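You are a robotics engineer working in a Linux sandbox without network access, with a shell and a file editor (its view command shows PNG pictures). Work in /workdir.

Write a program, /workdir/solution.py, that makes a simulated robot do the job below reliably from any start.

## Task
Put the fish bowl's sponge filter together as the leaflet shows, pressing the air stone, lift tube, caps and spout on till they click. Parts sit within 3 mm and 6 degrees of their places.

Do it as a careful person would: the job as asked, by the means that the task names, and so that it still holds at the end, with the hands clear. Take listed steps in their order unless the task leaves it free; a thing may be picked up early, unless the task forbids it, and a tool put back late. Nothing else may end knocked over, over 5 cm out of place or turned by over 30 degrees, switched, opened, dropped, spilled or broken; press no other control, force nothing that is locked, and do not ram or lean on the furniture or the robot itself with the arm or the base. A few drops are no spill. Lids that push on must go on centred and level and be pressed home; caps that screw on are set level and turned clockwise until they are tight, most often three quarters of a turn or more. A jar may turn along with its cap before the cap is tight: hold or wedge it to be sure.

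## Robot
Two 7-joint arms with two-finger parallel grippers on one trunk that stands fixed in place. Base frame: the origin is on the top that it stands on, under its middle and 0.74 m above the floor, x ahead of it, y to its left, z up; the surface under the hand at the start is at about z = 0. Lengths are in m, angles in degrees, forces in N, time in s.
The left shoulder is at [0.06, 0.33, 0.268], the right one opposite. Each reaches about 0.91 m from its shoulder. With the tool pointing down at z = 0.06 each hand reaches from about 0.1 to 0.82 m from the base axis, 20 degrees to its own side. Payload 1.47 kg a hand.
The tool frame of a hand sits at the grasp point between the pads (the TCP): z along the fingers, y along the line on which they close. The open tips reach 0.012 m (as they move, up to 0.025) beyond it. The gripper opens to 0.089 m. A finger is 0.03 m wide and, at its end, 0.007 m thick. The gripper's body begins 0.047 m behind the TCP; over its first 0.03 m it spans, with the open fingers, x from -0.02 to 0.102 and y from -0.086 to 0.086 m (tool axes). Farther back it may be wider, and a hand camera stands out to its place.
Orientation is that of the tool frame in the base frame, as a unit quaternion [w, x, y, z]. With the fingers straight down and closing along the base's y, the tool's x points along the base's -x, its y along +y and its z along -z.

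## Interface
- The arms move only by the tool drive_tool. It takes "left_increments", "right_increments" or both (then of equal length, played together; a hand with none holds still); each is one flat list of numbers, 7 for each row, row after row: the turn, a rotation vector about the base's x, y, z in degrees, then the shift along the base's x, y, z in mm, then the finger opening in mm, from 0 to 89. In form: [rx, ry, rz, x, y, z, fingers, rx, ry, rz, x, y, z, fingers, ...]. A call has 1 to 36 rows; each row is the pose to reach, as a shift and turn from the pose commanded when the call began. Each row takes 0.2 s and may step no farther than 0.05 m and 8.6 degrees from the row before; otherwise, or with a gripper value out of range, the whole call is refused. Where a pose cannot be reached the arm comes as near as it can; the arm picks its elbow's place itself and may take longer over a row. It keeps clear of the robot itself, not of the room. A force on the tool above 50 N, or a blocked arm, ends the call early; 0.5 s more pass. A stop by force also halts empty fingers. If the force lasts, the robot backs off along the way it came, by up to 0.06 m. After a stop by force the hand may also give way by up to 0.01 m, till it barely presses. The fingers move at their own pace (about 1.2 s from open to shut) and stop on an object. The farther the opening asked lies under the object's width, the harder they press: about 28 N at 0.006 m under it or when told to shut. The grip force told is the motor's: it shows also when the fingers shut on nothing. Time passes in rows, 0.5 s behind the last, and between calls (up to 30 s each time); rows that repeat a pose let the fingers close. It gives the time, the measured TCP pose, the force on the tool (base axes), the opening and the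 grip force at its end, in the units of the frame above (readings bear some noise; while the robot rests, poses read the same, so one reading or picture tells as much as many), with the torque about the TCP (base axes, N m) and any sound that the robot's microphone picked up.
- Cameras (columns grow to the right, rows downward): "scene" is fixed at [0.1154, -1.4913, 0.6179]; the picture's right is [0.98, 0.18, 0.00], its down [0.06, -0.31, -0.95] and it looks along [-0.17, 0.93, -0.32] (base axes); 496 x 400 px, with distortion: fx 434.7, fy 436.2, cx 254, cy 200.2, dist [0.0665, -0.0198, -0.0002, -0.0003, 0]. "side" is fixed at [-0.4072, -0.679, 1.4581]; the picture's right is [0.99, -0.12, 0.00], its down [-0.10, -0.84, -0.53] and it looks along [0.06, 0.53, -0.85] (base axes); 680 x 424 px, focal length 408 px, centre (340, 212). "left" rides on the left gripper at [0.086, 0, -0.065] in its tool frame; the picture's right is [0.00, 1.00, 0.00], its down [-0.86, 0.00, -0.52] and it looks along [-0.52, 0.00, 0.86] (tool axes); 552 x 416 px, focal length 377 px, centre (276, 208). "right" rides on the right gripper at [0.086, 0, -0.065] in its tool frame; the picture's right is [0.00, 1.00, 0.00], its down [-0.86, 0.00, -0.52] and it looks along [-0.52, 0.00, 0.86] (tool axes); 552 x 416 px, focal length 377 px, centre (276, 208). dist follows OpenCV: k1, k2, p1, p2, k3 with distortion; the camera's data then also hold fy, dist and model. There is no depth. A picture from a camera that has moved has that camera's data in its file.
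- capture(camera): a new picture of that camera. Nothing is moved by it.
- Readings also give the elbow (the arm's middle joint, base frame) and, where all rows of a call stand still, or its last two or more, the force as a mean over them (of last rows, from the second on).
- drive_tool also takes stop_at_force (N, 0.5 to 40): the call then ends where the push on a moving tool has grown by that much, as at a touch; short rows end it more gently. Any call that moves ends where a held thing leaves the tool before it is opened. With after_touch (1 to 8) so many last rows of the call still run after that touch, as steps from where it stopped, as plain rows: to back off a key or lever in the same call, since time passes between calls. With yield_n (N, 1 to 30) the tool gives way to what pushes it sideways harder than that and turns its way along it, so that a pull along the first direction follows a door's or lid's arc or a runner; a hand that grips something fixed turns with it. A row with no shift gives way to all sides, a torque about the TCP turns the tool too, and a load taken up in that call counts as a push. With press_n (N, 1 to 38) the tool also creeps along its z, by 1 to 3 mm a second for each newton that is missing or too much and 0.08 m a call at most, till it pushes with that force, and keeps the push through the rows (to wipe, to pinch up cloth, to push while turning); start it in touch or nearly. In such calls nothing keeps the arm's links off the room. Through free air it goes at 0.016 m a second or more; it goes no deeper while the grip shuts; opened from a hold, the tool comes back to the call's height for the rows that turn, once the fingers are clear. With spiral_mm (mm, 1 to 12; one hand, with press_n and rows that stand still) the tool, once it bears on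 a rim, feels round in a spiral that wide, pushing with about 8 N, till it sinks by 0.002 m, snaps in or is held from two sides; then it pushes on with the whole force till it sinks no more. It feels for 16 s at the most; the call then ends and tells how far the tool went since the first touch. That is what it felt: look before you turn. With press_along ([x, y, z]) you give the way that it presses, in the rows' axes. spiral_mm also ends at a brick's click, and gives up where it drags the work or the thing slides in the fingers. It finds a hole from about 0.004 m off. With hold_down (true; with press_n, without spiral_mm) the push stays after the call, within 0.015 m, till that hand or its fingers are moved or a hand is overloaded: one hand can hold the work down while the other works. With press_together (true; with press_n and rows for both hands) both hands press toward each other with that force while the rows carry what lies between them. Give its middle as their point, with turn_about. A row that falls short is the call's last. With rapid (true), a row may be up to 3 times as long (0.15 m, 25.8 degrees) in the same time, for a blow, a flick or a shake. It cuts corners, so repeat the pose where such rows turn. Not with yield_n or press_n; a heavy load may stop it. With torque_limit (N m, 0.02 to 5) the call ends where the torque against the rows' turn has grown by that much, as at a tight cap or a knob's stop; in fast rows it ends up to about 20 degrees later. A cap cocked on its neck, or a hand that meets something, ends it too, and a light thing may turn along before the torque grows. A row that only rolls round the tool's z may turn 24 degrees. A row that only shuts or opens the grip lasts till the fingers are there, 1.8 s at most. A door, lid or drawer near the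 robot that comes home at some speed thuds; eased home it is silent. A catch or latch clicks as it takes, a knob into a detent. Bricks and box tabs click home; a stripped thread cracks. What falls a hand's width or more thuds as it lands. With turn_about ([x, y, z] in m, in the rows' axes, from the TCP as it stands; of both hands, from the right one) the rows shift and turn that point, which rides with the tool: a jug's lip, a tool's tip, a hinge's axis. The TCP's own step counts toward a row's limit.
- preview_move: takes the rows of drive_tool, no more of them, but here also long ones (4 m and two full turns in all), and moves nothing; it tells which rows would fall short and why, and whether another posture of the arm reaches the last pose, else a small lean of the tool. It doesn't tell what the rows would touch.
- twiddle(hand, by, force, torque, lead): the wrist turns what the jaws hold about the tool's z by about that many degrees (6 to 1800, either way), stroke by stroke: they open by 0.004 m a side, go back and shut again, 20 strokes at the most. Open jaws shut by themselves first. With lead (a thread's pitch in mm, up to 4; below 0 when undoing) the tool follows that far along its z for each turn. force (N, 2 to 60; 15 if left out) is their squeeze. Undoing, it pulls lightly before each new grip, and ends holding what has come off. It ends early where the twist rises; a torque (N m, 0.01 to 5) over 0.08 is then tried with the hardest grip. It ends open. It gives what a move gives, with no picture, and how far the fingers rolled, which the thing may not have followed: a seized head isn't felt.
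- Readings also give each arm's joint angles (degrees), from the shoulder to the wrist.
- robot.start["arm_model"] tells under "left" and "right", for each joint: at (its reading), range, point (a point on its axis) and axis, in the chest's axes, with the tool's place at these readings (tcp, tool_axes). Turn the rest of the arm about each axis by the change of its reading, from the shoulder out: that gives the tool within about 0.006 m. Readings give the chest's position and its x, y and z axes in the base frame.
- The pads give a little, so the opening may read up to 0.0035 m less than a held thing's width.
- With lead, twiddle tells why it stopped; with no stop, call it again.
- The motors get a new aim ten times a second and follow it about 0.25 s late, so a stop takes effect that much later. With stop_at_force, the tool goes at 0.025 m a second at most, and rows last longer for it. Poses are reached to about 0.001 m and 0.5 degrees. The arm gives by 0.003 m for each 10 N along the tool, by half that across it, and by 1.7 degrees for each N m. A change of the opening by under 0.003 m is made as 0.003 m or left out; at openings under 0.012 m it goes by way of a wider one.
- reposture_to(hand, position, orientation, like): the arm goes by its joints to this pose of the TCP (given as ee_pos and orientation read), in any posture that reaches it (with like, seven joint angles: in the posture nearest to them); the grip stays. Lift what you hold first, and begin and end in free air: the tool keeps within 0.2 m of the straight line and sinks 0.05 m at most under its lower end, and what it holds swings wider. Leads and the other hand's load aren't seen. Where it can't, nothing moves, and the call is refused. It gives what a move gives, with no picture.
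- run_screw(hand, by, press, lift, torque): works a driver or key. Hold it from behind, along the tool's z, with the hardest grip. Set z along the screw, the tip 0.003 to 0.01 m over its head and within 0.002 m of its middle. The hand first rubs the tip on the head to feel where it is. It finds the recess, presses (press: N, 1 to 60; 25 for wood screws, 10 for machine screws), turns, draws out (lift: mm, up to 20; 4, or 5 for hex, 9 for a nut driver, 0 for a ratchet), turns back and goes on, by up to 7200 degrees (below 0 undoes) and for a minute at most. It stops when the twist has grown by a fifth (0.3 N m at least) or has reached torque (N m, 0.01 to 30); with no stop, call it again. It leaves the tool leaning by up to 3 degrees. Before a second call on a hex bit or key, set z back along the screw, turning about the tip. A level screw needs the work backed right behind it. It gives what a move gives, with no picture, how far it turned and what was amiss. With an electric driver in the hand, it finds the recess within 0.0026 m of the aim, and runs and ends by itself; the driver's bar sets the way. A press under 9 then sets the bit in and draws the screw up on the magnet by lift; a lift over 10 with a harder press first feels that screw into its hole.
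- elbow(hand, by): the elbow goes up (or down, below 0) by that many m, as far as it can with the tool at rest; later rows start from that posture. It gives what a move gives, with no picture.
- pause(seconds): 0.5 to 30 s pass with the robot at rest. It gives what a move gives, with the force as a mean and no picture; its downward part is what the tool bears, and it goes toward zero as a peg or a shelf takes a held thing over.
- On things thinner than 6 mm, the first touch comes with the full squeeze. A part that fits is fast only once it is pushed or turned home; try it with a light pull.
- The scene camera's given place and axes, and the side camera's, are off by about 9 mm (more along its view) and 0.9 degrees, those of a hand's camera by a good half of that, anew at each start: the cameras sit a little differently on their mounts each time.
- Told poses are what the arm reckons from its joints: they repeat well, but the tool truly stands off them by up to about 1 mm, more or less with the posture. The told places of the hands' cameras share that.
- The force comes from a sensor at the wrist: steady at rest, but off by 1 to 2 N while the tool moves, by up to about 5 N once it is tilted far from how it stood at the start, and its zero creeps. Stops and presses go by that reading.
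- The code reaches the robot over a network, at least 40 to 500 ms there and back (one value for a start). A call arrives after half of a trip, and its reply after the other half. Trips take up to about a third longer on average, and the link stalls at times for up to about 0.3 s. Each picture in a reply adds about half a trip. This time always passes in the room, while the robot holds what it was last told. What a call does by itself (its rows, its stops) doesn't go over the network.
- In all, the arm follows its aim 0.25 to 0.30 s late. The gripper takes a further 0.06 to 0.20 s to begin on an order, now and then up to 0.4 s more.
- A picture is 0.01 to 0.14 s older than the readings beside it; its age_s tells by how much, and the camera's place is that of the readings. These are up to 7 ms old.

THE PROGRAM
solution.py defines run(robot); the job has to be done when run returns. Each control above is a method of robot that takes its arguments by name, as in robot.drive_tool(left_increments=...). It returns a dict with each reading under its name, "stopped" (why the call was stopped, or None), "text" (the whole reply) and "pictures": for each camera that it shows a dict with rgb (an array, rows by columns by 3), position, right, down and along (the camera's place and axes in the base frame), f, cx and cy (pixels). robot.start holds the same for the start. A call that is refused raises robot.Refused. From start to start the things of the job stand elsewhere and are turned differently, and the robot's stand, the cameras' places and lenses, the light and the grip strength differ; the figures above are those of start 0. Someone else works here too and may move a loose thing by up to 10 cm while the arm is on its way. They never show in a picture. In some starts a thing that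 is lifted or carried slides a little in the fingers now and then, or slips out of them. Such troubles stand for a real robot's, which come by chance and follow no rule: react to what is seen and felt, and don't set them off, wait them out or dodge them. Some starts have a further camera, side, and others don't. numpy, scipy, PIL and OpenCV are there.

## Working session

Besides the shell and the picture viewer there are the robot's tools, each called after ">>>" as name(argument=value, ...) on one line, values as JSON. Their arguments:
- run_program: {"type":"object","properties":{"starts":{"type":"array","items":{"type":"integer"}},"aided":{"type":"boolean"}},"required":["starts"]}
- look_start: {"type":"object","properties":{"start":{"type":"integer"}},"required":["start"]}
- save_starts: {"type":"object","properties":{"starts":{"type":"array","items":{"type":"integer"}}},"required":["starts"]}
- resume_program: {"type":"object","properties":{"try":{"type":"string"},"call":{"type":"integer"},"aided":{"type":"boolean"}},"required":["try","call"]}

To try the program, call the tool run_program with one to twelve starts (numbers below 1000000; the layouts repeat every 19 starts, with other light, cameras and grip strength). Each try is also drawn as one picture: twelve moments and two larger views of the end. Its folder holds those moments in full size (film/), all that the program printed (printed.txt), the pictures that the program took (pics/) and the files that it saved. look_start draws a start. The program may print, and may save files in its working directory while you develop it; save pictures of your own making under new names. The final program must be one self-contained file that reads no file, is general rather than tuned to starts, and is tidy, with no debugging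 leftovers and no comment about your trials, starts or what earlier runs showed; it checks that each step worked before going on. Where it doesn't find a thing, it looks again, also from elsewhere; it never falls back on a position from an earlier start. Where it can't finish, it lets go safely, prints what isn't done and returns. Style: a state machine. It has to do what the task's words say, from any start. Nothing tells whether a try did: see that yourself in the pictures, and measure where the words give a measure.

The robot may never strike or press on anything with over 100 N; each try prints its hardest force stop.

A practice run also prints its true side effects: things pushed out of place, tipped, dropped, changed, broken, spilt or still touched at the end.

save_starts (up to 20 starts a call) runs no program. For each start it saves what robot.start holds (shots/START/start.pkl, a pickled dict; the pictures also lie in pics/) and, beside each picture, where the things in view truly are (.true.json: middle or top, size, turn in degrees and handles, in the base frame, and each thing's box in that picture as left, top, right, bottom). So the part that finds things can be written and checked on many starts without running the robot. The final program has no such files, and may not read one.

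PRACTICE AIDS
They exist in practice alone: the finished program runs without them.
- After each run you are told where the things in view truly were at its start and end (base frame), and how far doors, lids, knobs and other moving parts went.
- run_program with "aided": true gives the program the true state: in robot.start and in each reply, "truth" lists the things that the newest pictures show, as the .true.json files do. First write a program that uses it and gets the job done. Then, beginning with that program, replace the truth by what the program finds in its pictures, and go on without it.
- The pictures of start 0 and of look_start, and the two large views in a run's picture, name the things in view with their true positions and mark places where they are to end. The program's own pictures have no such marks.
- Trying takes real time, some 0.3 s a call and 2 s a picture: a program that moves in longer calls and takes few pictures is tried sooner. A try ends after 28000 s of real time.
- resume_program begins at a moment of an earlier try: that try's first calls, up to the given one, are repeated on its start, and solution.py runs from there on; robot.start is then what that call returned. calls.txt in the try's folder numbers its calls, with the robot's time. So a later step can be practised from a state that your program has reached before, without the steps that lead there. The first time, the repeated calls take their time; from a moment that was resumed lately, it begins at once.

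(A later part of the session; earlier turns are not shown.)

```bash
cd /workdir; wc -l src/*; cat src/p0_geometry.py src/p1_motion.py
```

```text
   404 src/p0_geometry.py
   367 src/p1_motion.py
   390 src/p2_vision.py
   231 src/p3_bench.py
   357 src/p4_plan.py
   691 src/p5_job.py
  2440 total
"""Puts the fish bowl's sponge filter together, as a state machine.

The hand cameras find the parts by colour and measure them by their outlines. Each part is
gripped, stood up or laid anew where its lie needs that, led onto its seat by feel, pressed till
it clicks and then checked in a picture. Lengths are in metres and angles in degrees; the sizes
of shapes are written in millimetres.
"""
import itertools
from dataclasses import dataclass, field, replace
from enum import Enum, auto
from functools import cached_property, lru_cache

import cv2
import numpy as np
from scipy.spatial import ConvexHull
from scipy.spatial.transform import Rotation

MM = 0.001
X, Y, Z = np.eye(3)
TOOL_DOWN = np.diag([-1.0, 1.0, -1.0])


class Trouble(Exception):
    """A step did not go as planned."""


class NoWay(Trouble):
    """An arm can't get to a pose; it has touched nothing."""


# ---------------------------------------------------------------- geometry

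def norm(v):
    return float(np.linalg.norm(v))


def unit(v):
    return np.asarray(v, float) / max(norm(v), 1e-12)


def level(v):
    return np.array([v[0], v[1], 0.0])


def heading(v):
    return float(np.degrees(np.arctan2(v[1], v[0])))


def toward(degrees):
    return np.array([np.cos(np.radians(degrees)), np.sin(np.radians(degrees)), 0.0])


def wrap(degrees):
    return (degrees + 180) % 360 - 180


def angle(a, b):
    return float(np.degrees(np.arccos(np.clip(unit(a) @ unit(b), -1, 1))))


def turn(vector):
    """The rotation matrix of a rotation vector."""
    return cv2.Rodrigues(np.radians(np.asarray(vector, float)))[0]


def turn_vector(matrix):
    return Rotation.from_matrix(matrix).as_rotvec(degrees=True)


def swing(a, b):
    """The rotation vector of the shortest turn from direction a to direction b."""
    return unit(np.cross(a, b)) * angle(a, b)


class Pose:
    def __init__(self, position=(0, 0, 0), axes=np.eye(3)):
        self.p = np.array(position, float)
        self.R = np.array(axes, float)

    def __matmul__(self, other):
        if isinstance(other, Pose):
            return Pose(self.R @ other.p + self.p, self.R @ other.R)
        return np.asarray(other) @ self.R.T + self.p

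    @property
    def axis(self):
        return self.R[:, 2]

    def inverse(self):
        return Pose(-self.R.T @ self.p, self.R.T)

    def shifted(self, shift):
        return Pose(self.p + shift, self.R)

    def turned(self, vector, about):
        matrix = turn(vector)
        return Pose(about + matrix @ (self.p - about), matrix @ self.R)

    def is_near(self, other, distance, degrees):
        return norm(self.p - other.p) < distance and norm(turn_vector(self.R @ other.R.T)) < degrees

    def blend(self, other, share):
        vector = turn_vector(other.R @ self.R.T)
        return Pose(self.p + share * (other.p - self.p), turn(share * vector) @ self.R)


class Solid:
    """A convex body, kept as its corners and as the planes of its faces."""

    def __init__(self, corners):
        self.corners = np.asarray(corners, float)
        self.planes = np.unique(ConvexHull(self.corners).equations.round(6), axis=0)
        self.middle = self.corners.mean(0)
        self.radius = np.linalg.norm(self.corners - self.middle, axis=1).max()

    def crossing(self, origins, directions):
        """Where lines enter and leave the body, as multiples of their directions."""
        room = -(origins @ self.planes[:, :3].T + self.planes[:, 3])
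        speed = directions @ self.planes[:, :3].T
        speed = np.where(np.abs(speed) < 1e-9, 1e-9, speed)
        steps = room / speed
        return (np.where(speed < 0, steps, -np.inf).max(-1),
                np.where(speed > 0, steps, np.inf).min(-1))

    def skin(self, spacing):
        """Points all over the body's surface."""
        low, high = self.corners.min(0), self.corners.max(0)
        ticks = [np.linspace(a + 1e-5, b - 1e-5, int((b - a) / spacing) + 2) for a, b in zip(low, high)]
        points = []
        for k, direction in enumerate(np.eye(3)):
            grid = np.array(list(itertools.product(*ticks[:k], [0.0], *ticks[k + 1:])))
            enter, leave = self.crossing(grid, direction)
            hit = enter < leave
            points += [grid[hit] + steps[hit, None] * direction for steps in (enter, leave)]
        return np.vstack(points)


def circle(radius, height, count=32):
    angles = np.arange(count) * 2 * np.pi / count
    return np.c_[radius * np.cos(angles), radius * np.sin(angles), np.full(count, float(height))] * MM


def drum(*rings, frame=Pose()):
    """A round body from its rings (radius, height)."""
    return Solid(frame @ np.vstack([circle(1.003 * r, z) for r, z in rings]))


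def block(xs, ys, zs):
    return Solid(np.array(list(itertools.product(xs, ys, zs))) * MM)


def prism(outline, axis, ends):
    """A flat outline, drawn out along an axis."""
    return Solid(np.array([np.insert(corner, axis, end) for corner in outline for end in ends]) * MM)


def sideways(height):
    """The frame of a pipe that points along x at this height."""
    return Pose([0, 0, height * MM], turn(90 * Y))


# ---------------------------------------------------------------- the kit

@dataclass(eq=False)
class Kind:
    """A sort of thing. Its z runs up its axis, from the end that is lowest once it is fitted.

    Rims are edges on its end faces, the socket is the radius of the hole in its lower end, the
    mark is the height of the plain green band that tells a tube's lower end, and the bite is how
    far down from its upper end the fingers take it.
    """
    name: str
    colour: str
    solids: list
    radius: float = 0.0
    length: float = 0.0
    rims: list = field(default_factory=list)
    socket: float = 0.0
    mark: float = 0.0
    bite: float = 0.0
    squeeze: float = 0.007
    stands: bool = True
    clicks: bool = False

    def __post_init__(self):
        self.corners = np.vstack([solid.corners for solid in self.solids])
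        self.middle = self.length / 2 * Z

    def pinched(self, width, closing):
        """The shape between fingers that close along one of its axes; sponges give."""
        if self not in SPONGES:
            return self
        scale = np.where(np.abs(closing) > 0.7, np.minimum(1, (width + MM) / np.ptp(self.corners, axis=0)), 1)
        shift = self.middle * (1 - scale)
        return replace(self, solids=[Solid(solid.corners * scale + shift) for solid in self.solids],
                       rims=[rim * scale + shift for rim in self.rims])


@dataclass(eq=False)
class Thing:
    kind: Kind
    pose: Pose

    @property
    def middle(self):
        return self.pose @ self.kind.middle

    @property
    def corners(self):
        return self.pose @ self.kind.corners

    @property
    def tilt(self):
        return angle(self.pose.axis, Z)

    def flipped(self):
        """The same thing, end for end."""
        return Thing(self.kind, self.pose.turned(180 * self.pose.R[:, 0], self.middle))


def sponge(name, colour):
    return Kind(name, colour, [drum((21, 0), (22.5, 1.5), (22.5, 29.5), (21, 31))], 0.0225, 0.031,
                rims=[circle(7.3, 31), circle(7.3, 0)], bite=0.014, squeeze=0.012)


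BOARD_TOP = 0.009
HOLE_Y = 0.034
NOZZLE_LENGTH, NOZZLE_HEIGHT, NOZZLE_RADIUS = 0.030, 0.018, 0.0065
SPOUT_ROLL = 77.5
FOOT = Kind("foot", "dark",
            [block((-32, 32), (-57, 57), (0, 24)), drum((5.9, 24), (5.9, 31.5)),
             drum((2, 31.5), (2, 38)), drum((2.2, 32), (2.2, 44), frame=sideways(12))],
            0.032, 0.024,
            rims=[circle(7.1, 24) + side * HOLE_Y * Y for side in (-1, 1)]
            + [np.array(list(itertools.product((-32, 32), (-57, 57), [24]))) * MM])
STONE = Kind("air stone", "pale", [drum((5, 0), (5, 21.5), (4, 22.5))], 0.005, 0.0225,
             socket=0.0022, bite=0.013, stands=False, clicks=True)
LIFT = Kind("lift tube", "clear", [drum((9.2, 10), (9.2, 98)), drum((9.8, 0), (9.8, 10))], 0.0092, 0.098,
            mark=0.002, bite=0.03, stands=False, clicks=True)
STRAINER = Kind("strainer tube", "green",
                [drum((7, 20), (7, 91)), drum((9.5, 18), (9.5, 20)), drum((6.7, 0), (6.7, 18))], 0.007, 0.091,
                mark=0.017, bite=0.03, stands=False)
COARSE = sponge("coarse sponge", "dark")
FINE = sponge("fine sponge", "blue")
CAP = Kind("cap", "dark", [drum((13.4, 0), (13.4, 11.3), (11.7, 13))], 0.0134, 0.013,
           rims=[circle(13.4, 11.3), circle(7.1, 0)], socket=0.007, bite=0.0115, clicks=True)
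SPOUT = Kind("spout", "green",
             [drum((12.8, 0), (12.8, 26.2), (11, 28)), drum((6.5, 11), (6.5, 30), frame=sideways(18))],
             0.0128, 0.028, rims=[circle(9.2, 0)], socket=0.009, bite=0.022, clicks=True)
TUBES = (LIFT, STRAINER)
SPONGES = (COARSE, FINE)

BOARD = Kind("board", "board", [block((-110, 110), (-260, 260), (0, 9))])
RACK = Kind("rack", "board", [block((-52, 52), (-17, 17), (0, 18))])
PEG = Kind("peg", "board", [drum((7, 0), (7, 15))])
MAT = Kind("mat", "mat", [block((-110, 110), (0, 500), (0, 9))])
LEAFLET_BASE = 0.007
LEAFLET_SIDE = [(0, 0), (0, 8), (148, 265), (193, 265), (193, 0)]
LEAFLET = Kind("leaflet", "paper", [prism(LEAFLET_SIDE, 1, (-210, 210))])
OTHER_LEAFLET = Kind("other leaflet", "paper", [prism(LEAFLET_SIDE, 1, (0, 600))])
OTHER_KIT = Kind("other kit", "mat", [prism([(20, 0), (20, 46), (130, 46), (130, 0)], 0, (-110, 110)),
                                      prism([(130, 0), (130, 60), (200, 220), (500, 220), (500, 0)], 0, (-120, 120))])
MAST = Kind("mast", "dark", [drum((68, 0), (68, 1000))])
ARM_BASE = Kind("arm base", "paper", [drum((70, 0), (70, 1000))])


@dataclass(eq=False)
class Seat:
    """A part's place, with the heights over the foot's underside where it ends and where it goes on."""
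    kind: Kind
    side: int
    height: float
    entry: float
    goes_on: Kind
    part: Thing = None

    @property
    def depth(self):
        return self.entry - self.height

    @property
    def hover(self):
        """The height over its place at which the part leaves the seat in view."""
        return self.depth + 2 * self.kind.radius + 0.006

    def pose(self, foot):
        """The part's x, which is the spout's nozzle, points away from the foot's air inlet."""
        return foot.pose @ Pose([0, self.side * HOLE_Y, self.height], turn(180 * Z))


def leaflet_steps():
    pairs = [(STRAINER, 0.006, 0.024, FOOT), (COARSE, 0.026, 0.097, STRAINER),
             (FINE, 0.057, 0.097, STRAINER), (CAP, 0.089, 0.097, STRAINER)]
    return ([Seat(STONE, 0, 0.032, 0.038, FOOT), Seat(LIFT, 0, 0.024, 0.0545, FOOT)]
            + [Seat(kind, side, *rest) for kind, *rest in pairs for side in (1, -1)]
            + [Seat(SPOUT, 0, 0.114, 0.122, LIFT)])


# ---------------------------------------------------------------- the gripper's shape

def tip_reach(width):
    """How far the finger tips stand out beyond the TCP at this opening."""
    return float(np.sqrt(0.055 ** 2 - (width / 2 - 0.008935) ** 2) - 0.030039)


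@lru_cache(maxsize=None)
def finger_solids(width_mm):
    """Each finger's pad, plate and backing."""
    tip, half = tip_reach(width_mm * MM) / MM, width_mm / 2
    layers = [([(15, -42), (15, -3.7), (12.5, -1.2)], 0, 2), ([(14, -42), (14, -0.8)], 2, 8),
              ([(7, -44), (7, -12.5)], 2, 14.6)]
    return [prism([(front * x, tip + z) for x, z in outline for front in (-1, 1)], 1,
                  (side * (half + inner), side * (half + outer)))
            for outline, inner, outer in layers for side in (-1, 1)]


@lru_cache(maxsize=None)
def link_solids(width_mm):
    tip, half = tip_reach(width_mm * MM) / MM, width_mm / 2
    outline = [(0, -42), (16, -42), (46, -70), (46, -88), (0, -88)]
    return [prism([(side * (half + y), tip + z) for y, z in outline], 0, (-15, 15)) for side in (-1, 1)]


@lru_cache(maxsize=None)
def body_skin():
    body = [block((-24, 24), (-55, 55), (-75, -42)), block((-39, 39), (-55, 55), (-150, -70)),
            block((30, 112), (-17, 17), (-100, -56)), block((-66, -39), (-17, 17), (-112, -69)),
            drum((50, -290), (50, -150))]
    return np.vstack([solid.skin(0.012) for solid in body])


@lru_cache(maxsize=None)
def finger_skin(width_mm):
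    """Points all over the fingers, in the tool's frame."""
    return np.vstack([solid.skin(0.007) for solid in finger_solids(width_mm)])


@lru_cache(maxsize=None)
def tip_skin(width_mm):
    """A few points that outline the finger tips."""
    tip = tip_reach(width_mm * MM) / MM
    section = [(x, y, -0.8) for x in (-14, -7, 0, 7, 14) for y in (0, 4, 8)]
    section += [(x, y, -12.5) for x, y in ((-15, 0), (-14, 8), (-7, 14.6), (7, 14.6), (14, 8), (15, 0))]
    return np.array([(x, side * (width_mm / 2 + y), tip + z) for x, y, z in section for side in (-1, 1)]) * MM


@lru_cache(maxsize=None)
def bulk_skin(width_mm):
    """Points all over the rest of the hand."""
    return np.vstack([solid.skin(0.01) for solid in link_solids(width_mm)] + [body_skin()])


@lru_cache(maxsize=None)
def kind_skin(kind):
    return np.vstack([solid.skin(0.005) for solid in kind.solids])


class Relief:
    """A map of how high things stand on the table."""
    CELL = 0.002
    CORNER = np.array([-0.2, -0.9])
    SHAPE = (550, 900)

    def __init__(self, things, ground=None):
        self.heights = np.zeros(self.SHAPE, np.float32) if ground is None else ground.copy()
        self.charts = {}
        for thing in things:
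            for solid in thing.kind.solids:
                self.add(solid, thing.pose)

    @classmethod
    def cells(cls, points):
        index = np.rint((points[..., :2] - cls.CORNER) / cls.CELL).astype(int)
        return np.clip(index[..., 0], 0, cls.SHAPE[0] - 1), np.clip(index[..., 1], 0, cls.SHAPE[1] - 1)

    @classmethod
    def places(cls, rows, columns):
        return np.stack([cls.CORNER[0] + rows * cls.CELL, cls.CORNER[1] + columns * cls.CELL,
                         np.zeros(np.shape(rows))], -1)

    def add(self, solid, pose):
        rows, columns = self.cells(pose @ solid.corners)
        window = np.s_[rows.min():rows.max() + 1, columns.min():columns.max() + 1]
        back = pose.inverse()
        enter, leave = solid.crossing(back @ self.places(*np.mgrid[window]), back.R @ Z)
        self.heights[window] = np.maximum(self.heights[window], np.where(enter < leave, leave, 0))

    def grown(self, margin):
        """The greatest height within a margin round each cell."""
        size = 2 * int(round(margin / self.CELL)) + 1
        if size not in self.charts:
            disc = cv2.getStructuringElement(cv2.MORPH_ELLIPSE, (size, size))
            self.charts[size] = cv2.dilate(self.heights, disc)
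        return self.charts[size]

    def gaps(self, points, margins):
        """How far a set of points, or each of several, stays above all that is within each margin."""
        cells = self.cells(points)
< truncated lines 407-458 >
...0, 30 - joints[5]) / 8
                + max(0, joints[5] - 125) / 15 + max(0, abs(joints[4]) - 60) / 25
                + max(0, abs(joints[6]) - 135) / 20)

    def forearm_gap(self, joints, relief):
        points = self.forward(joints)[1]
        line = points[5] + np.linspace(0, 0.5, 4)[:, None] * (points[3] - points[5])
        return relief.gap(line, 0.05) - 0.075


class Rig:
    """The robot with its newest readings and the sounds that it has heard."""

    def __init__(self, robot):
        self.robot = robot
        self.readings = dict(robot.start)
        self.sounds = []

    def call(self, control, **arguments):
        try:
            reply = getattr(self.robot, control)(**arguments)
        except self.robot.Refused as refusal:
            raise Trouble(f"{control} was refused: {refusal}") from refusal
        if control not in ("capture", "preview_move"):
            self.readings.update(reply)
        if reply.get("heard"):
            self.sounds.append(str(reply["heard"]))
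        return reply

    def clicks(self):
        return sum("snap" in sound or "click" in sound for sound in self.sounds)


def lean_and_yaw(axes):
    """Splits a tool's orientation into a lean from straight down and a turn about the vertical."""
    lean = swing(-Z, axes[:, 2])
    return lean, heading((turn(-lean) @ axes @ TOOL_DOWN)[:, 0])


def tool_axes(yaw, lean=(0, 0, 0)):
    return turn(lean) @ turn(yaw * Z) @ TOOL_DOWN


def spaced(path, step, degrees=7.5, ease=True):
    """Rows along a path of poses that keep to a step and, if eased, start and end slowly."""
    lengths = [max(norm(b.p - a.p) / step, norm(turn_vector(b.R @ a.R.T)) / degrees, 1e-9)
               for a, b in zip(path, path[1:])]
    marks = np.r_[0, np.cumsum(lengths)]
    count = int(np.ceil(marks[-1] - 1e-6))
    speeds = np.r_[0.3, 0.7, np.ones(max(0, count - 2)), 0.7, 0.3] if ease else np.ones(count)
    rows = []
    for mark in np.cumsum(speeds) / speeds.sum() * marks[-1]:
        k = min(np.searchsorted(marks, mark, "right"), len(lengths)) - 1
        rows.append(path[k].blend(path[k + 1], min(1.0, (mark - marks[k]) / lengths[k])))
    return rows


class Hand:
    """One arm with its gripper and its camera."""
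    OPEN = 0.088
    MARGINS = (0.014, 0.006)
    CEILING = 0.42

    def __init__(self, rig, name):
        start = rig.robot.start
        self.rig, self.name = rig, name
        self.chain = Chain(start["arm_model"][name],
                           Pose(start["chest position"], np.array(start["chest axes"], float).T))
        self.side = float(np.sign(self.chain.shoulder[1]))
        self.told_mount = self.pose.inverse() @ camera_pose(start["pictures"][name])
        self.mount = self.told_mount
        self.calibrated = False
        self.tint = None
        self.opening = self.OPEN
        self.load = None
        self.trail, self.barred = [], []

    def reading(self, key):
        return self.rig.readings[f"{self.name}_{key}"]

    @property
    def pose(self):
        w, x, y, z = self.reading("orientation")
        return Pose(self.reading("ee_pos"), Rotation.from_quat([x, y, z, w]).as_matrix())

    @property
    def joints(self):
        return np.array(self.reading("joint angles"), float)

    @property
    def width(self):
        return float(self.reading("gripper_width"))

    @property
    def force(self):
        return np.array(self.reading("force"), float)

    @property
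    def is_propped(self):
        """Whether something between the fingers pushes back."""
        return self.width > self.opening + 0.0025 or self.reading("grasp_force") > 1.0

    def skin(self, opening=None):
        """Points all over the hand and what it holds, in the tool's frame."""
        width = round((self.width if opening is None else opening) / MM)
        load = [self.load.pose @ kind_skin(self.load.kind)] if self.load else []
        return np.vstack([finger_skin(width), bulk_skin(width)] + load)

    def increments(self, rows, origin):
        """Rows in the robot's form; their turns run on past half a circle."""
        values, last = [], np.zeros(3)
        for row in rows:
            vector = turn_vector(row.R @ origin.R.T)
            last = min(vector, vector - 360 * unit(vector), key=lambda v: norm(v - last))
            values += [*last, *(row.p - origin.p) / MM, self.opening / MM]
        return {f"{self.name}_increments": [float(value) for value in values]}

    def drive(self, rows, **options):
        """Plays poses, reckoned from the measured one. Tells whether all of them were reached."""
        origin = self.pose
        while rows:
            batch = list(itertools.takewhile(lambda row: norm(turn_vector(row.R @ origin.R.T)) < 150, rows[:36]))
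            reply = self.rig.call("drive_tool", **self.increments(batch, origin), **options)
            if reply["stopped"] or "out of reach" in reply["text"]:
                return False
            origin, rows = batch[-1], rows[len(batch):]
        return True

    def preview(self, rows):
        """What the robot foresees for the rows."""
        picks = np.unique(np.linspace(0, len(rows) - 1, 36).round().astype(int))
        try:
            return self.rig.call("preview_move", **self.increments([rows[k] for k in picks], self.pose))["text"]
        except Trouble:
            return "they fall short"

    def can_follow(self, rows):
        return "fall short" not in self.preview(rows)

    def move(self, goal, step=0.02, **options):
        """A straight move."""
        guarded = "stop_at_force" in options
        return self.drive(spaced([self.pose, goal], step, ease=not guarded), **options)

    def settle(self, goal, point=(0, 0, 0.02), tolerance=(0.0005, 0.0005, 0.0007)):
        """Takes out what is left between the measured pose and the goal, at a point in the tool's frame."""
        for _ in range(3):
            pose = self.pose
            miss, askew = goal @ point - pose @ point, norm(turn_vector(goal.R @ pose.R.T)) > 1.0
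            if norm(miss / tolerance) < 1 and not askew:
                return
            end = goal if askew else pose.shifted(miss)
            self.drive(spaced([pose, end], 0.005, ease=False) + [end])

    def feel(self, goal, slow_end, force=3.0):
        """Goes straight to a pose, slowly over the last stretch. Tells whether it got there untouched."""
        start = self.pose
        brake = start.blend(goal, max(0.0, 1 - slow_end / max(norm(goal.p - start.p), 1e-6)))
        rows = spaced([start, brake], 0.004, 2, ease=False) + spaced([brake, goal], 0.001, 1, ease=False)
        return self.drive(rows, stop_at_force=force)

    def sink(self, way, slow_end, force):
        return self.feel(self.pose.shifted(-way * Z), slow_end, force)

    def spiral(self, force):
        """Feels round on a rim till what the hand holds sinks in."""
        self.drive([self.pose] * 2, press_n=force, spiral_mm=4, press_along=[0, 0, -1])

    def press(self, way, most, unloaded):
        """Pushes down in small steps till a click, keeping the push straight although the arm gives."""
        line, clicks = self.pose, self.rig.clicks()
        outward = unit(level(line.p - self.chain.shoulder))
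        for _ in range(30):
            pose, force = self.pose, self.force - unloaded
            if self.rig.clicks() > clicks or force[2] > most or pose.p[2] < line.p[2] - way:
                return
            aside = 0.5 * level(line.p - pose.p) + 0.00015 * level(force) - 0.0006 * outward * (force[2] > 2)
            if not self.drive([Pose(pose.p + aside - 0.0015 * Z, line.R)] * 2):
                return

    def relax(self, unloaded):
        """Gives way till nothing pushes on the tool."""
        for _ in range(6):
            force = self.force - unloaded
            if norm(force) < 2.0:
                return
            outward = unit(level(self.pose.p - self.chain.shoulder))
            self.drive([self.pose.shifted(0.00015 * force + force[2] * (0.00025 * Z + 0.00018 * outward))] * 2)

    def fingers(self, opening):
        self.opening = float(np.clip(opening, 0, self.OPEN))
        self.drive([self.pose] * 3)

    def grip(self, opening):
        """Closes the fingers and waits till they are still; a sponge swings between them at first."""
        self.fingers(opening)
        for _ in range(4):
            width = self.width
            self.rig.call("pause", seconds=1.0)
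            if abs(self.width - width) < 0.0006:
                return

    def between(self, a, b, share):
        """A point on the way from a to b: straight, or round the arm's own base if that is near."""
        base = level(self.chain.shoulder)
        point = a + share * (b - a)
        least = min(0.36, (1 - share) * norm(level(a) - base) + share * norm(level(b) - base))
        return point + unit(level(point) - base) * max(0, least - norm(level(point) - base))

    def routes(self, goal, joints):
        """Paths to a pose, the wrist turning the way that it has room for."""
        start = self.pose
        (lean0, yaw0), (lean1, yaw1) = lean_and_yaw(start.R), lean_and_yaw(goal.R)
        bearing = heading(goal.p - self.chain.shoulder) - heading(start.p - self.chain.shoulder)
        roll = (joints[6] - self.joints[6]) * self.side + wrap(bearing)
        sweep = roll + wrap(yaw1 - yaw0 - roll)
        middle = (start.p + goal.p) / 2
        open_air = np.array([0.3, np.clip(middle[1] * self.side, -0.1, 0.1) * self.side, middle[2]])
        for stops in ([(start.p, 0), (goal.p, 1)],
                      [(start.p, 0), (open_air, 0.5), (goal.p, 1)],
                      [(start.p, 0), (open_air, 0), (open_air, 1), (goal.p, 1)]):
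            path = []
            for (a, share_a), (b, share_b) in zip(stops, stops[1:]):
                count = 2 + int(max(norm(b - a) / 0.01, abs(sweep * (share_b - share_a)) / 5,
                                    norm(lean1 - lean0) / 3))
                for k in np.linspace(0, 1, count):
                    share = share_a + k * (share_b - share_a)
                    path.append(Pose(self.between(a, b, k),
                                     tool_axes(yaw0 + share * sweep, lean0 + share * (lean1 - lean0))))
            yield path

    def raised(self, path, relief):
        """The path, lifted over all that stands under it; None where it can't be."""
        skin = np.vstack([self.skin(), self.skin(self.opening)[::3]])
        ceiling = max(self.CEILING, path[0].p[2], path[-1].p[2]) + 0.001
        options = np.array([pose.p[2] + np.maximum(0, self.MARGINS[0] - np.array(relief.gaps(pose @ skin, self.MARGINS)))
                            for pose in path])
        needed = np.where(options < ceiling, options, -1).max(1)
        if needed.min() < 0:
            return None
        needed = cv2.dilate(needed[:, None], np.ones((5, 1)))[:, 0]
        heights = np.minimum(np.maximum.accumulate(needed), np.maximum.accumulate(needed[::-1])[::-1])
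        return [path[0]] + [pose.shifted((z - pose.p[2]) * Z) for pose, z in zip(path, heights)] + [path[-1]]

    def travel(self, goal, relief):
        """Goes to a pose in free air, over the top of all that is in the way."""
        joints = self.chain.solve(goal)
        if joints is not None:
            if self.load is None and self.contorted():
                self.unwind(goal, relief)
            for remedy in (self.retrace, self.unwind, None):
                if any(self.follow(route, relief) for route in self.routes(goal, joints)):
                    return
                if remedy is None or "no clear posture" in self.preview([goal]):
                    break
                remedy(goal, relief)
        self.barred.append(goal)
        raise NoWay(f"the {self.name} arm finds no way there")

    def follow(self, path, relief):
        """Drives along a path, lifted as far as it has to be, if the arm can do that."""
        path = self.raised(path, relief)
        if path is None:
            return False
        rows = spaced(path, 0.04 if self.load is None else 0.025)
        if not self.can_follow(rows):
            return False
        if not self.drive(rows + rows[-1:]):
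            raise Trouble(f"the {self.name} arm was stopped on its way")
        self.trail = rows[::-1][:14]
        return True

    def retrace(self, goal, relief):
        """Backs out of a tight place along the way that led there."""
        if self.trail and norm(self.trail[0].p - self.pose.p) < 0.05:
            rows = spaced([self.pose] + self.trail, 0.02)
            if all(relief.gap(row @ self.skin(), 0.004) > 0.004 for row in rows[3:]) and self.can_follow(rows):
                self.drive(rows)
        self.trail = []

    def contorted(self):
        """Whether the elbow has drifted far aside, or a joint close to its end."""
        joints, upright = self.joints, self.chain.solve(self.pose)
        if upright is None or np.abs(joints[[0, 2, 4]]).max() > 140:
            return upright is not None
        return norm(self.chain.forward(joints)[1][3] - self.chain.forward(upright)[1][3]) > 0.17

    def unwind(self, goal, relief):
        """Rises into the open and takes a fresh posture there, turned like the goal."""
        start = self.pose
        spot = np.array([0.3, 0.08 * self.side, 0.33])
        for axes, height in itertools.product((start.R, tool_axes(lean_and_yaw(start.R)[1])), (0.33, start.p[2])):
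            turned = [start.blend(Pose(level(spot) + height * Z, axes), k) for k in np.linspace(0, 1, 30)]
            path = [Pose(self.between(start.p, turned[-1].p, k / 29), pose.R) for k, pose in enumerate(turned)]
            if self.follow(path + [Pose(spot, axes)], relief):
                break
        if self.pose.p[2] < 0.28:
            raise Trouble(f"the {self.name} arm can't get into the open")
        for yaw in (lean_and_yaw(goal.R)[1], 90 * self.side):
            fresh = Pose(spot, tool_axes(yaw))
            joints = self.chain.solve(fresh)
            if joints is not None:
                x, y, z, w = Rotation.from_matrix(fresh.R).as_quat()
                self.rig.call("reposture_to", hand=self.name, position=spot.tolist(),
                              orientation=[float(v) for v in (w, x, y, z)], like=joints.tolist())
                return

    @property
    def parking(self):
        return Pose(level(self.chain.shoulder) + [0.08, 0.46 * self.side, 0.34], tool_axes(-120 * self.side))

    def view_pose(self, target, distance, bearing, slant):
        """The tool's pose that has the camera look at a target from a bearing, slanted from above."""
        along = -(np.sin(np.radians(slant)) * toward(bearing) + np.cos(np.radians(slant)) * Z)
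        right = toward(bearing - 90)
        camera = Pose(target - distance * along, np.c_[right, np.cross(along, right), along])
        return camera @ self.mount.inverse()

    def look(self):
        return View(self.rig.call("capture", camera=self.name)["pictures"][self.name], self)
```

```bash
cd /workdir; cat dev/views.py dev/load.py dev/ed.py dev/build.sh; cat dev/hooks.py
```

```text
exec(open('/workdir/dev/load.py').read())
import json
from PIL import Image
def views_of(run,job):
    metas=[]; f=open(f'/workdir/runs/{run}/views.pk','rb')
    while True:
        try: metas.append(pickle.load(f))
        except EOFError: break
    files=sorted(x for x in glob.glob(f'/workdir/runs/{run}/pics/*.png') if not os.path.basename(x).startswith('000')); files.sort(key=lambda f:int(os.path.basename(f).split('_')[0]))
    return metas,files
def view(run,job,n):
    metas,files=views_of(run,job); m=metas[n]; h=[h for h in job.hands if h.name==m['hand']][0]
    d=json.load(open(files[n][:-4]+'.json')); d['rgb']=np.asarray(Image.open(files[n]).convert('RGB'))
    h.rig.readings[h.name+'_gripper_width']=m['width']; load,h.load=h.load,None; v=View(d,h); h.load=load; v.number=n; return v
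if __name__=='__main__':
    job=snap('026_start7',59)
    for n in (11,12,13,14):
        v=view('026_start7',job,n); im=np.clip(v.image*v.hand.tint*1.2,0,255).astype(np.uint8)[...,::-1].copy(); im=cv2.resize(im,None,fx=2,fy=2)
        for (x,z),c in (((.499,0),(0,0,255)),((.499,.008),(0,255,0))):
            for y in np.arange(.1,.335,.005):
                p=v.project(np.array([x,y,z]))*2+.5; cv2.circle(im,(int(p[0]),int(p[1])),1,c,-1)
        for sl,c in((.728,(255,0,0)),(.51,(0,255,255)),(.36,(255,0,255))):
            for z in np.arange(0,.2,.005):
                p=v.project(np.array([.499+sl*z,.333,z]))*2+.5; cv2.circle(im,(int(p[0]),int(p[1])),1,c,-1)
        cv2.imwrite(f'/tmp/l{n}.png',im); print(n,(v.camera.p/MM).round())
import sys,os,glob,types,pickle
os.environ.setdefault('OMP_NUM_THREADS','1')
exec(open('/workdir/solution.py').read())
_LOG=open('/dev/null','w')
_st=pickle.load(open(sorted(glob.glob('/workdir/shots/*/start.pkl'))[0],'rb'))
def snap(run,call):
    f=sorted(glob.glob(f'/workdir/runs/{run}/states/{call:04d}_*.pk'))[-1]
    return restore(open(f,'rb').read(),types.SimpleNamespace(start=_st))
def sub(f,a,b,n=1):
    f='/workdir/'+f; s=open(f).read(); assert s.count(a)>=1,(f,a); assert n==0 or s.count(a)==1,('many',f,a); open(f,'w').write(s.replace(a,b))
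def cut(f,a,b,new):
    """replace from the start of a up to the start of b"""
    f='/workdir/'+f; s=open(f).read(); i=s.index(a); j=s.index(b,i) if b else len(s); open(f,'w').write(s[:i]+new+s[j:])
G,M,V,B,P,J=['src/p%s.py'%n for n in('0_geometry','1_motion','2_vision','3_bench','4_plan','5_job')]
H='dev/hooks.py'
#!/bin/bash
# build.sh [setbacks [snapshot]] -> development build (env DROPS="'lift','cap'", STOP=n parts); build.sh final -> clean build
cd /workdir
if [ "$1" = final ]; then cat src/p[0-9]_*.py > solution.py; else (cat src/p[0-9]_*.py dev/hooks.py; echo "SETBACKS=${1:-25}; DROPS=[$DROPS]; STOP=${STOP:-99}"; [ -n "$2" ] && echo "RESUME='$(base64 -w0 $2)'") > solution.py; fi
python3 -c "import ast;ast.parse(open('solution.py').read())" && wc -l solution.py; python3 -m pyflakes solution.py 2>/dev/null | head


# ================= DEV HOOKS
import os, time, pickle, traceback
_LOG=None; _VIEWS=[]; _N=[0]; _JOB=[None]; _DEPTH=[0]; _TRUTH={}
def dbg(*a):
    print(*a,file=_LOG,flush=True)
def _r(v,k=1): return np.round(np.asarray(v,float),k).tolist()
_look=Hand.look
def look(self):
    v=_look(self); v.number=_N[0]; pickle.dump(dict(n=v.number,hand=self.name,width=self.width,truth=_TRUTH.get('now'),calls=_CALLS[0],state=_JOB[0].state),open('views.pk','ab')); _N[0]+=1; _VIEWS.append(v); return v
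Hand.look=look
_call=Rig.call; _CALLS=[0]
DROPS=[]; _RNG=[None]
def call(self,control,**a):
    job=_JOB[0]; h=job.hand; key=h.name+'_increments'; dropped=False
    name=h.load.kind.name.split()[0] if h.load else ''
    if control=='drive_tool' and job.state in('pick','align','set_down') and name in DROPS and len(a)==1 and len(a.get(key,[]))>7*3 and _RNG[0].uniform()<.6:
        DROPS.remove(name); rows=np.reshape(a[key],(-1,7)); k=int(_RNG[0].uniform(.1,1 if job.state=='pick' else .7)*len(rows))
        rows=np.vstack([rows[:k+1]]+[rows[k:k+1]]*9); rows[k:k+5,6]+=14 if name not in('coarse','fine') else 22; rows[:,6]=np.minimum(rows[:,6],89); a={key:rows.ravel().tolist()}; dropped=True
    o=_call(self,control,**a); _CALLS[0]+=1
    if dropped: o=dict(o,stopped='practice drop'); dbg('      PRACTICE DROP at',_r(h.pose.p/MM,0))
    if control=='capture' and o.get('truth'): _TRUTH['now']=o['truth']
    if control=='drive_tool':
        h=job.hand; opts={k:v for k,v in a.items() if 'increments' not in k}
        extra=[l for l in o['text'].split('\n') if l and not l.startswith(('time','left_','right_','chest','left j','right j','truth'))]
        if job.state in ('thread','press','true_up','push','twist') or extra or opts or (job.state=='pick' and len(a[h.name+'_increments'])==21):
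            rows=a[h.name+'_increments']
            dbg('      #%d n%d d%s'%(_CALLS[0],len(rows)//7,_r(rows[-4:-1])),opts or '','p',_r(h.pose.p/MM),'F',_r(h.force),'w%.1f g%.1f'%(h.width/MM,h.reading('grasp_force')),('tip '+str(_r(h.pose@h.load.pose.p/MM))) if h.load and job.state in('thread','press') else '',o.get('heard') or '',' '.join(extra).replace('the force on the tool changed by as much as was asked; the commanded pose now lies on the row\'s line, as far along as the','FORCE')[:150])
    if control=='preview_move' and 'fall short' in o['text']: dbg('      preview',o['text'][o['text'].find('('):][:140])
    if control=='reposture_to': dbg('      reposture')
    return o
Rig.call=call
_fit=fit
def fit(things,views,*a,**k):
    p0=things[0].pose; m0=things[0].middle; s=_fit(things,views,*a,**k); fr=k.get('frame',np.eye(3))
    if not _DEPTH[0]: dbg('    fit',things[0].kind.name,len(things),'v',[v.number for v in views],'sup %.2f'%s,'d',_r(fr.T@(things[0].middle-m0)/MM),'r',_r(fr.T@turn_vector(things[0].pose.R@p0.R.T)))
    return s
_locate=locate
def locate(*a,**k):
    _DEPTH[0]+=1
    try: t,w=_locate(*a,**k)
    finally: _DEPTH[0]-=1
    if _JOB[0].state=='inspect': dbg('    locate',t.kind.name,_r(t.middle/MM),'tilt %.0f worth %.2f'%(t.tilt,w))
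    return t,w
_hollow=hollowness
def hollowness(*a):
    h=_hollow(*a); dbg('    hollow',h and round(h,2)); return h
_overlap=Patch.overlap
def overlap(self,t):
    o=_overlap(self,t)
    if not _DEPTH[0]: dbg('      overlap %s %.2f'%(t.kind.name,o))
    return o
Patch.overlap=overlap
def _draw(job,state):
    for v in _VIEWS:
        im=np.clip(v.image*(v.hand.tint if v.hand.tint is not None else 1),0,255).astype(np.uint8)[...,::-1].copy(); b=job.bench
        things=[t for t in b.loose+b.assembly+[b.board]+b.leaflets[:1] if t is not None]
        if job.part is not None and job.part not in things: things.append(job.part)
        things+=v.carried
        for t in things:
            if v.shows(v.project(t.corners)).any() or t.kind in(BOARD,LEAFLET):
                for p in v.project(v.outline(t,[o for o in things if o is not t and o.kind is not BOARD])[0]): cv2.circle(im,(int(p[0]*16),int(p[1]*16)),10,(0,0,255),-1,cv2.LINE_AA,4)
        cv2.putText(im,'%d %s'%(v.number,state),(4,16),0,.6,(0,255,255),2); cv2.imwrite('ov/%03d.jpg'%v.number,im,[cv2.IMWRITE_JPEG_QUALITY,92])
    _VIEWS.clear()
import io, zlib, base64
class _P(pickle.Pickler):
    def persistent_id(s,o):
        if isinstance(o,View): return 'None'
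        if isinstance(o,Rig): return 'RIG'
        if isinstance(o,(type,Kind)):
            for k,v in list(globals().items()):
                if v is o and (isinstance(o,Kind) or o.__module__==__name__): return k
class _U(pickle.Unpickler):
    def persistent_load(s,k): return None if k=='None' else s.rig if k=='RIG' else globals()[k]
def _snap(job):
    if job.bench.ground is not None: job.bench.ground.charts={}
    b=io.BytesIO(); _P(b).dump(dict(job.__dict__,overview=[],_n=_N[0],_c=_CALLS[0],_sounds=job.rig.sounds,_readings={k:v for k,v in job.rig.readings.items() if k not in('pictures','truth','text')})); return zlib.compress(b.getvalue())
def restore(blob,robot):
    job=Job.__new__(Job); rig=Rig.__new__(Rig); rig.robot=robot; u=_U(io.BytesIO(zlib.decompress(blob))); u.rig=rig; job.__dict__.update(u.load())
    rig.sounds=job._sounds; rig.readings=job._readings; _N[0]=job._n; _CALLS[0]=job._c; _JOB[0]=job; return job
def _wrap(name):
    f=getattr(Job,name)
    def g(self):
        self.state=name; t0=time.process_time(); dbg('%s  [t %.0f call %d pic %d %s]'%(name.upper(),self.rig.readings['time'],_CALLS[0],_N[0],self.hand.name),self.seat.kind.name if self.seat else '')
        if name not in('choose','plan'): open('states/%04d_%s.pk'%(_CALLS[0],name),'wb').write(_snap(self))
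        if name=='choose' and len(self.bench.fitted)>=STOP: return State.DONE
        try: return f(self)
        except Trouble as e: dbg('  TROUBLE',e); raise
        except Exception: dbg(traceback.format_exc()); raise
        finally:
            if name=='plan' and self.course:
                p=self.course; g=p.grasp; tl=p.goal.pose@g.held.pose.inverse()
                dbg('    plan %s %s cost %.1f g%.1f w%.0f+%.0f lean %.0f/%.0f yaw %.0f/%.0f fall %.0f held %s cpu %.1f'%(p.hand.name,'SEAT' if p.goal.seat else 'rest%s%d'%(_r(p.goal.pose.p[:2],2),angle(p.goal.pose.axis,Z)),p.cost,g.cost,g.width/MM,(g.opening-g.width)/MM,lean(g.tool),lean(tl),lean_and_yaw(g.tool.R)[1],lean_and_yaw(tl.R)[1],p.fall/MM,_r(g.held.middle/MM),time.process_time()-t0))
            if name=='sort_out': dbg('    loose',[(t.kind.name[:6],_r(t.middle[:2],2)) for t in self.bench.loose])
            if name=='align' and self.target is not None and self.hand.load: dbg('    target',_r(self.target.p/MM),'held mid',_r(self.hand.pose@self.hand.load.middle/MM))
            if name in('align','check','inspect','set_down') and self.seat and 'now' in _TRUTH:
                key=self.seat.kind.name.split()[0]; dbg('    truth',[(_r(np.array(t['centre'])/MM,0),t['tilt'],t['yaw']) for t in _TRUTH['now'] if key in t['name'] and (key!='strainer' or 'tube' in t['name'])])
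            _draw(self,name)
            pickle.dump(dict(state=name,calls=_CALLS[0],mounts=[(h.mount.p,h.mount.R,h.tint) for h in self.hands]),open('last.pkl','wb'))
    setattr(Job,name,g)
for _s in State:
    if _s is not State.DONE: _wrap(_s.name.lower())
RESUME=None
def run(robot):
    global _LOG
    _LOG=open('log.txt','w'); os.makedirs('ov',exist_ok=True); os.makedirs('states',exist_ok=True); _N[0]=_CALLS[0]=0
    _RNG[0]=np.random.default_rng(int(np.asarray(robot.start['pictures']['left']['rgb']).sum())+len(DROPS)) if 'pictures' in robot.start and robot.start['pictures'] else np.random.default_rng(1)
    if RESUME: job=restore(base64.b64decode(RESUME),robot); first=State[job.state.upper()]; job.setbacks=0
    else: job=Job(robot); _JOB[0]=job; job.state=''; first=State.SURVEY
    job.MOST_SETBACKS=int(SETBACKS); job.run(first); dbg('END t %.0f calls %d pics %d setbacks %d cpu %.0f'%(job.rig.readings['time'],_CALLS[0],_N[0],job.setbacks,time.process_time()))
```

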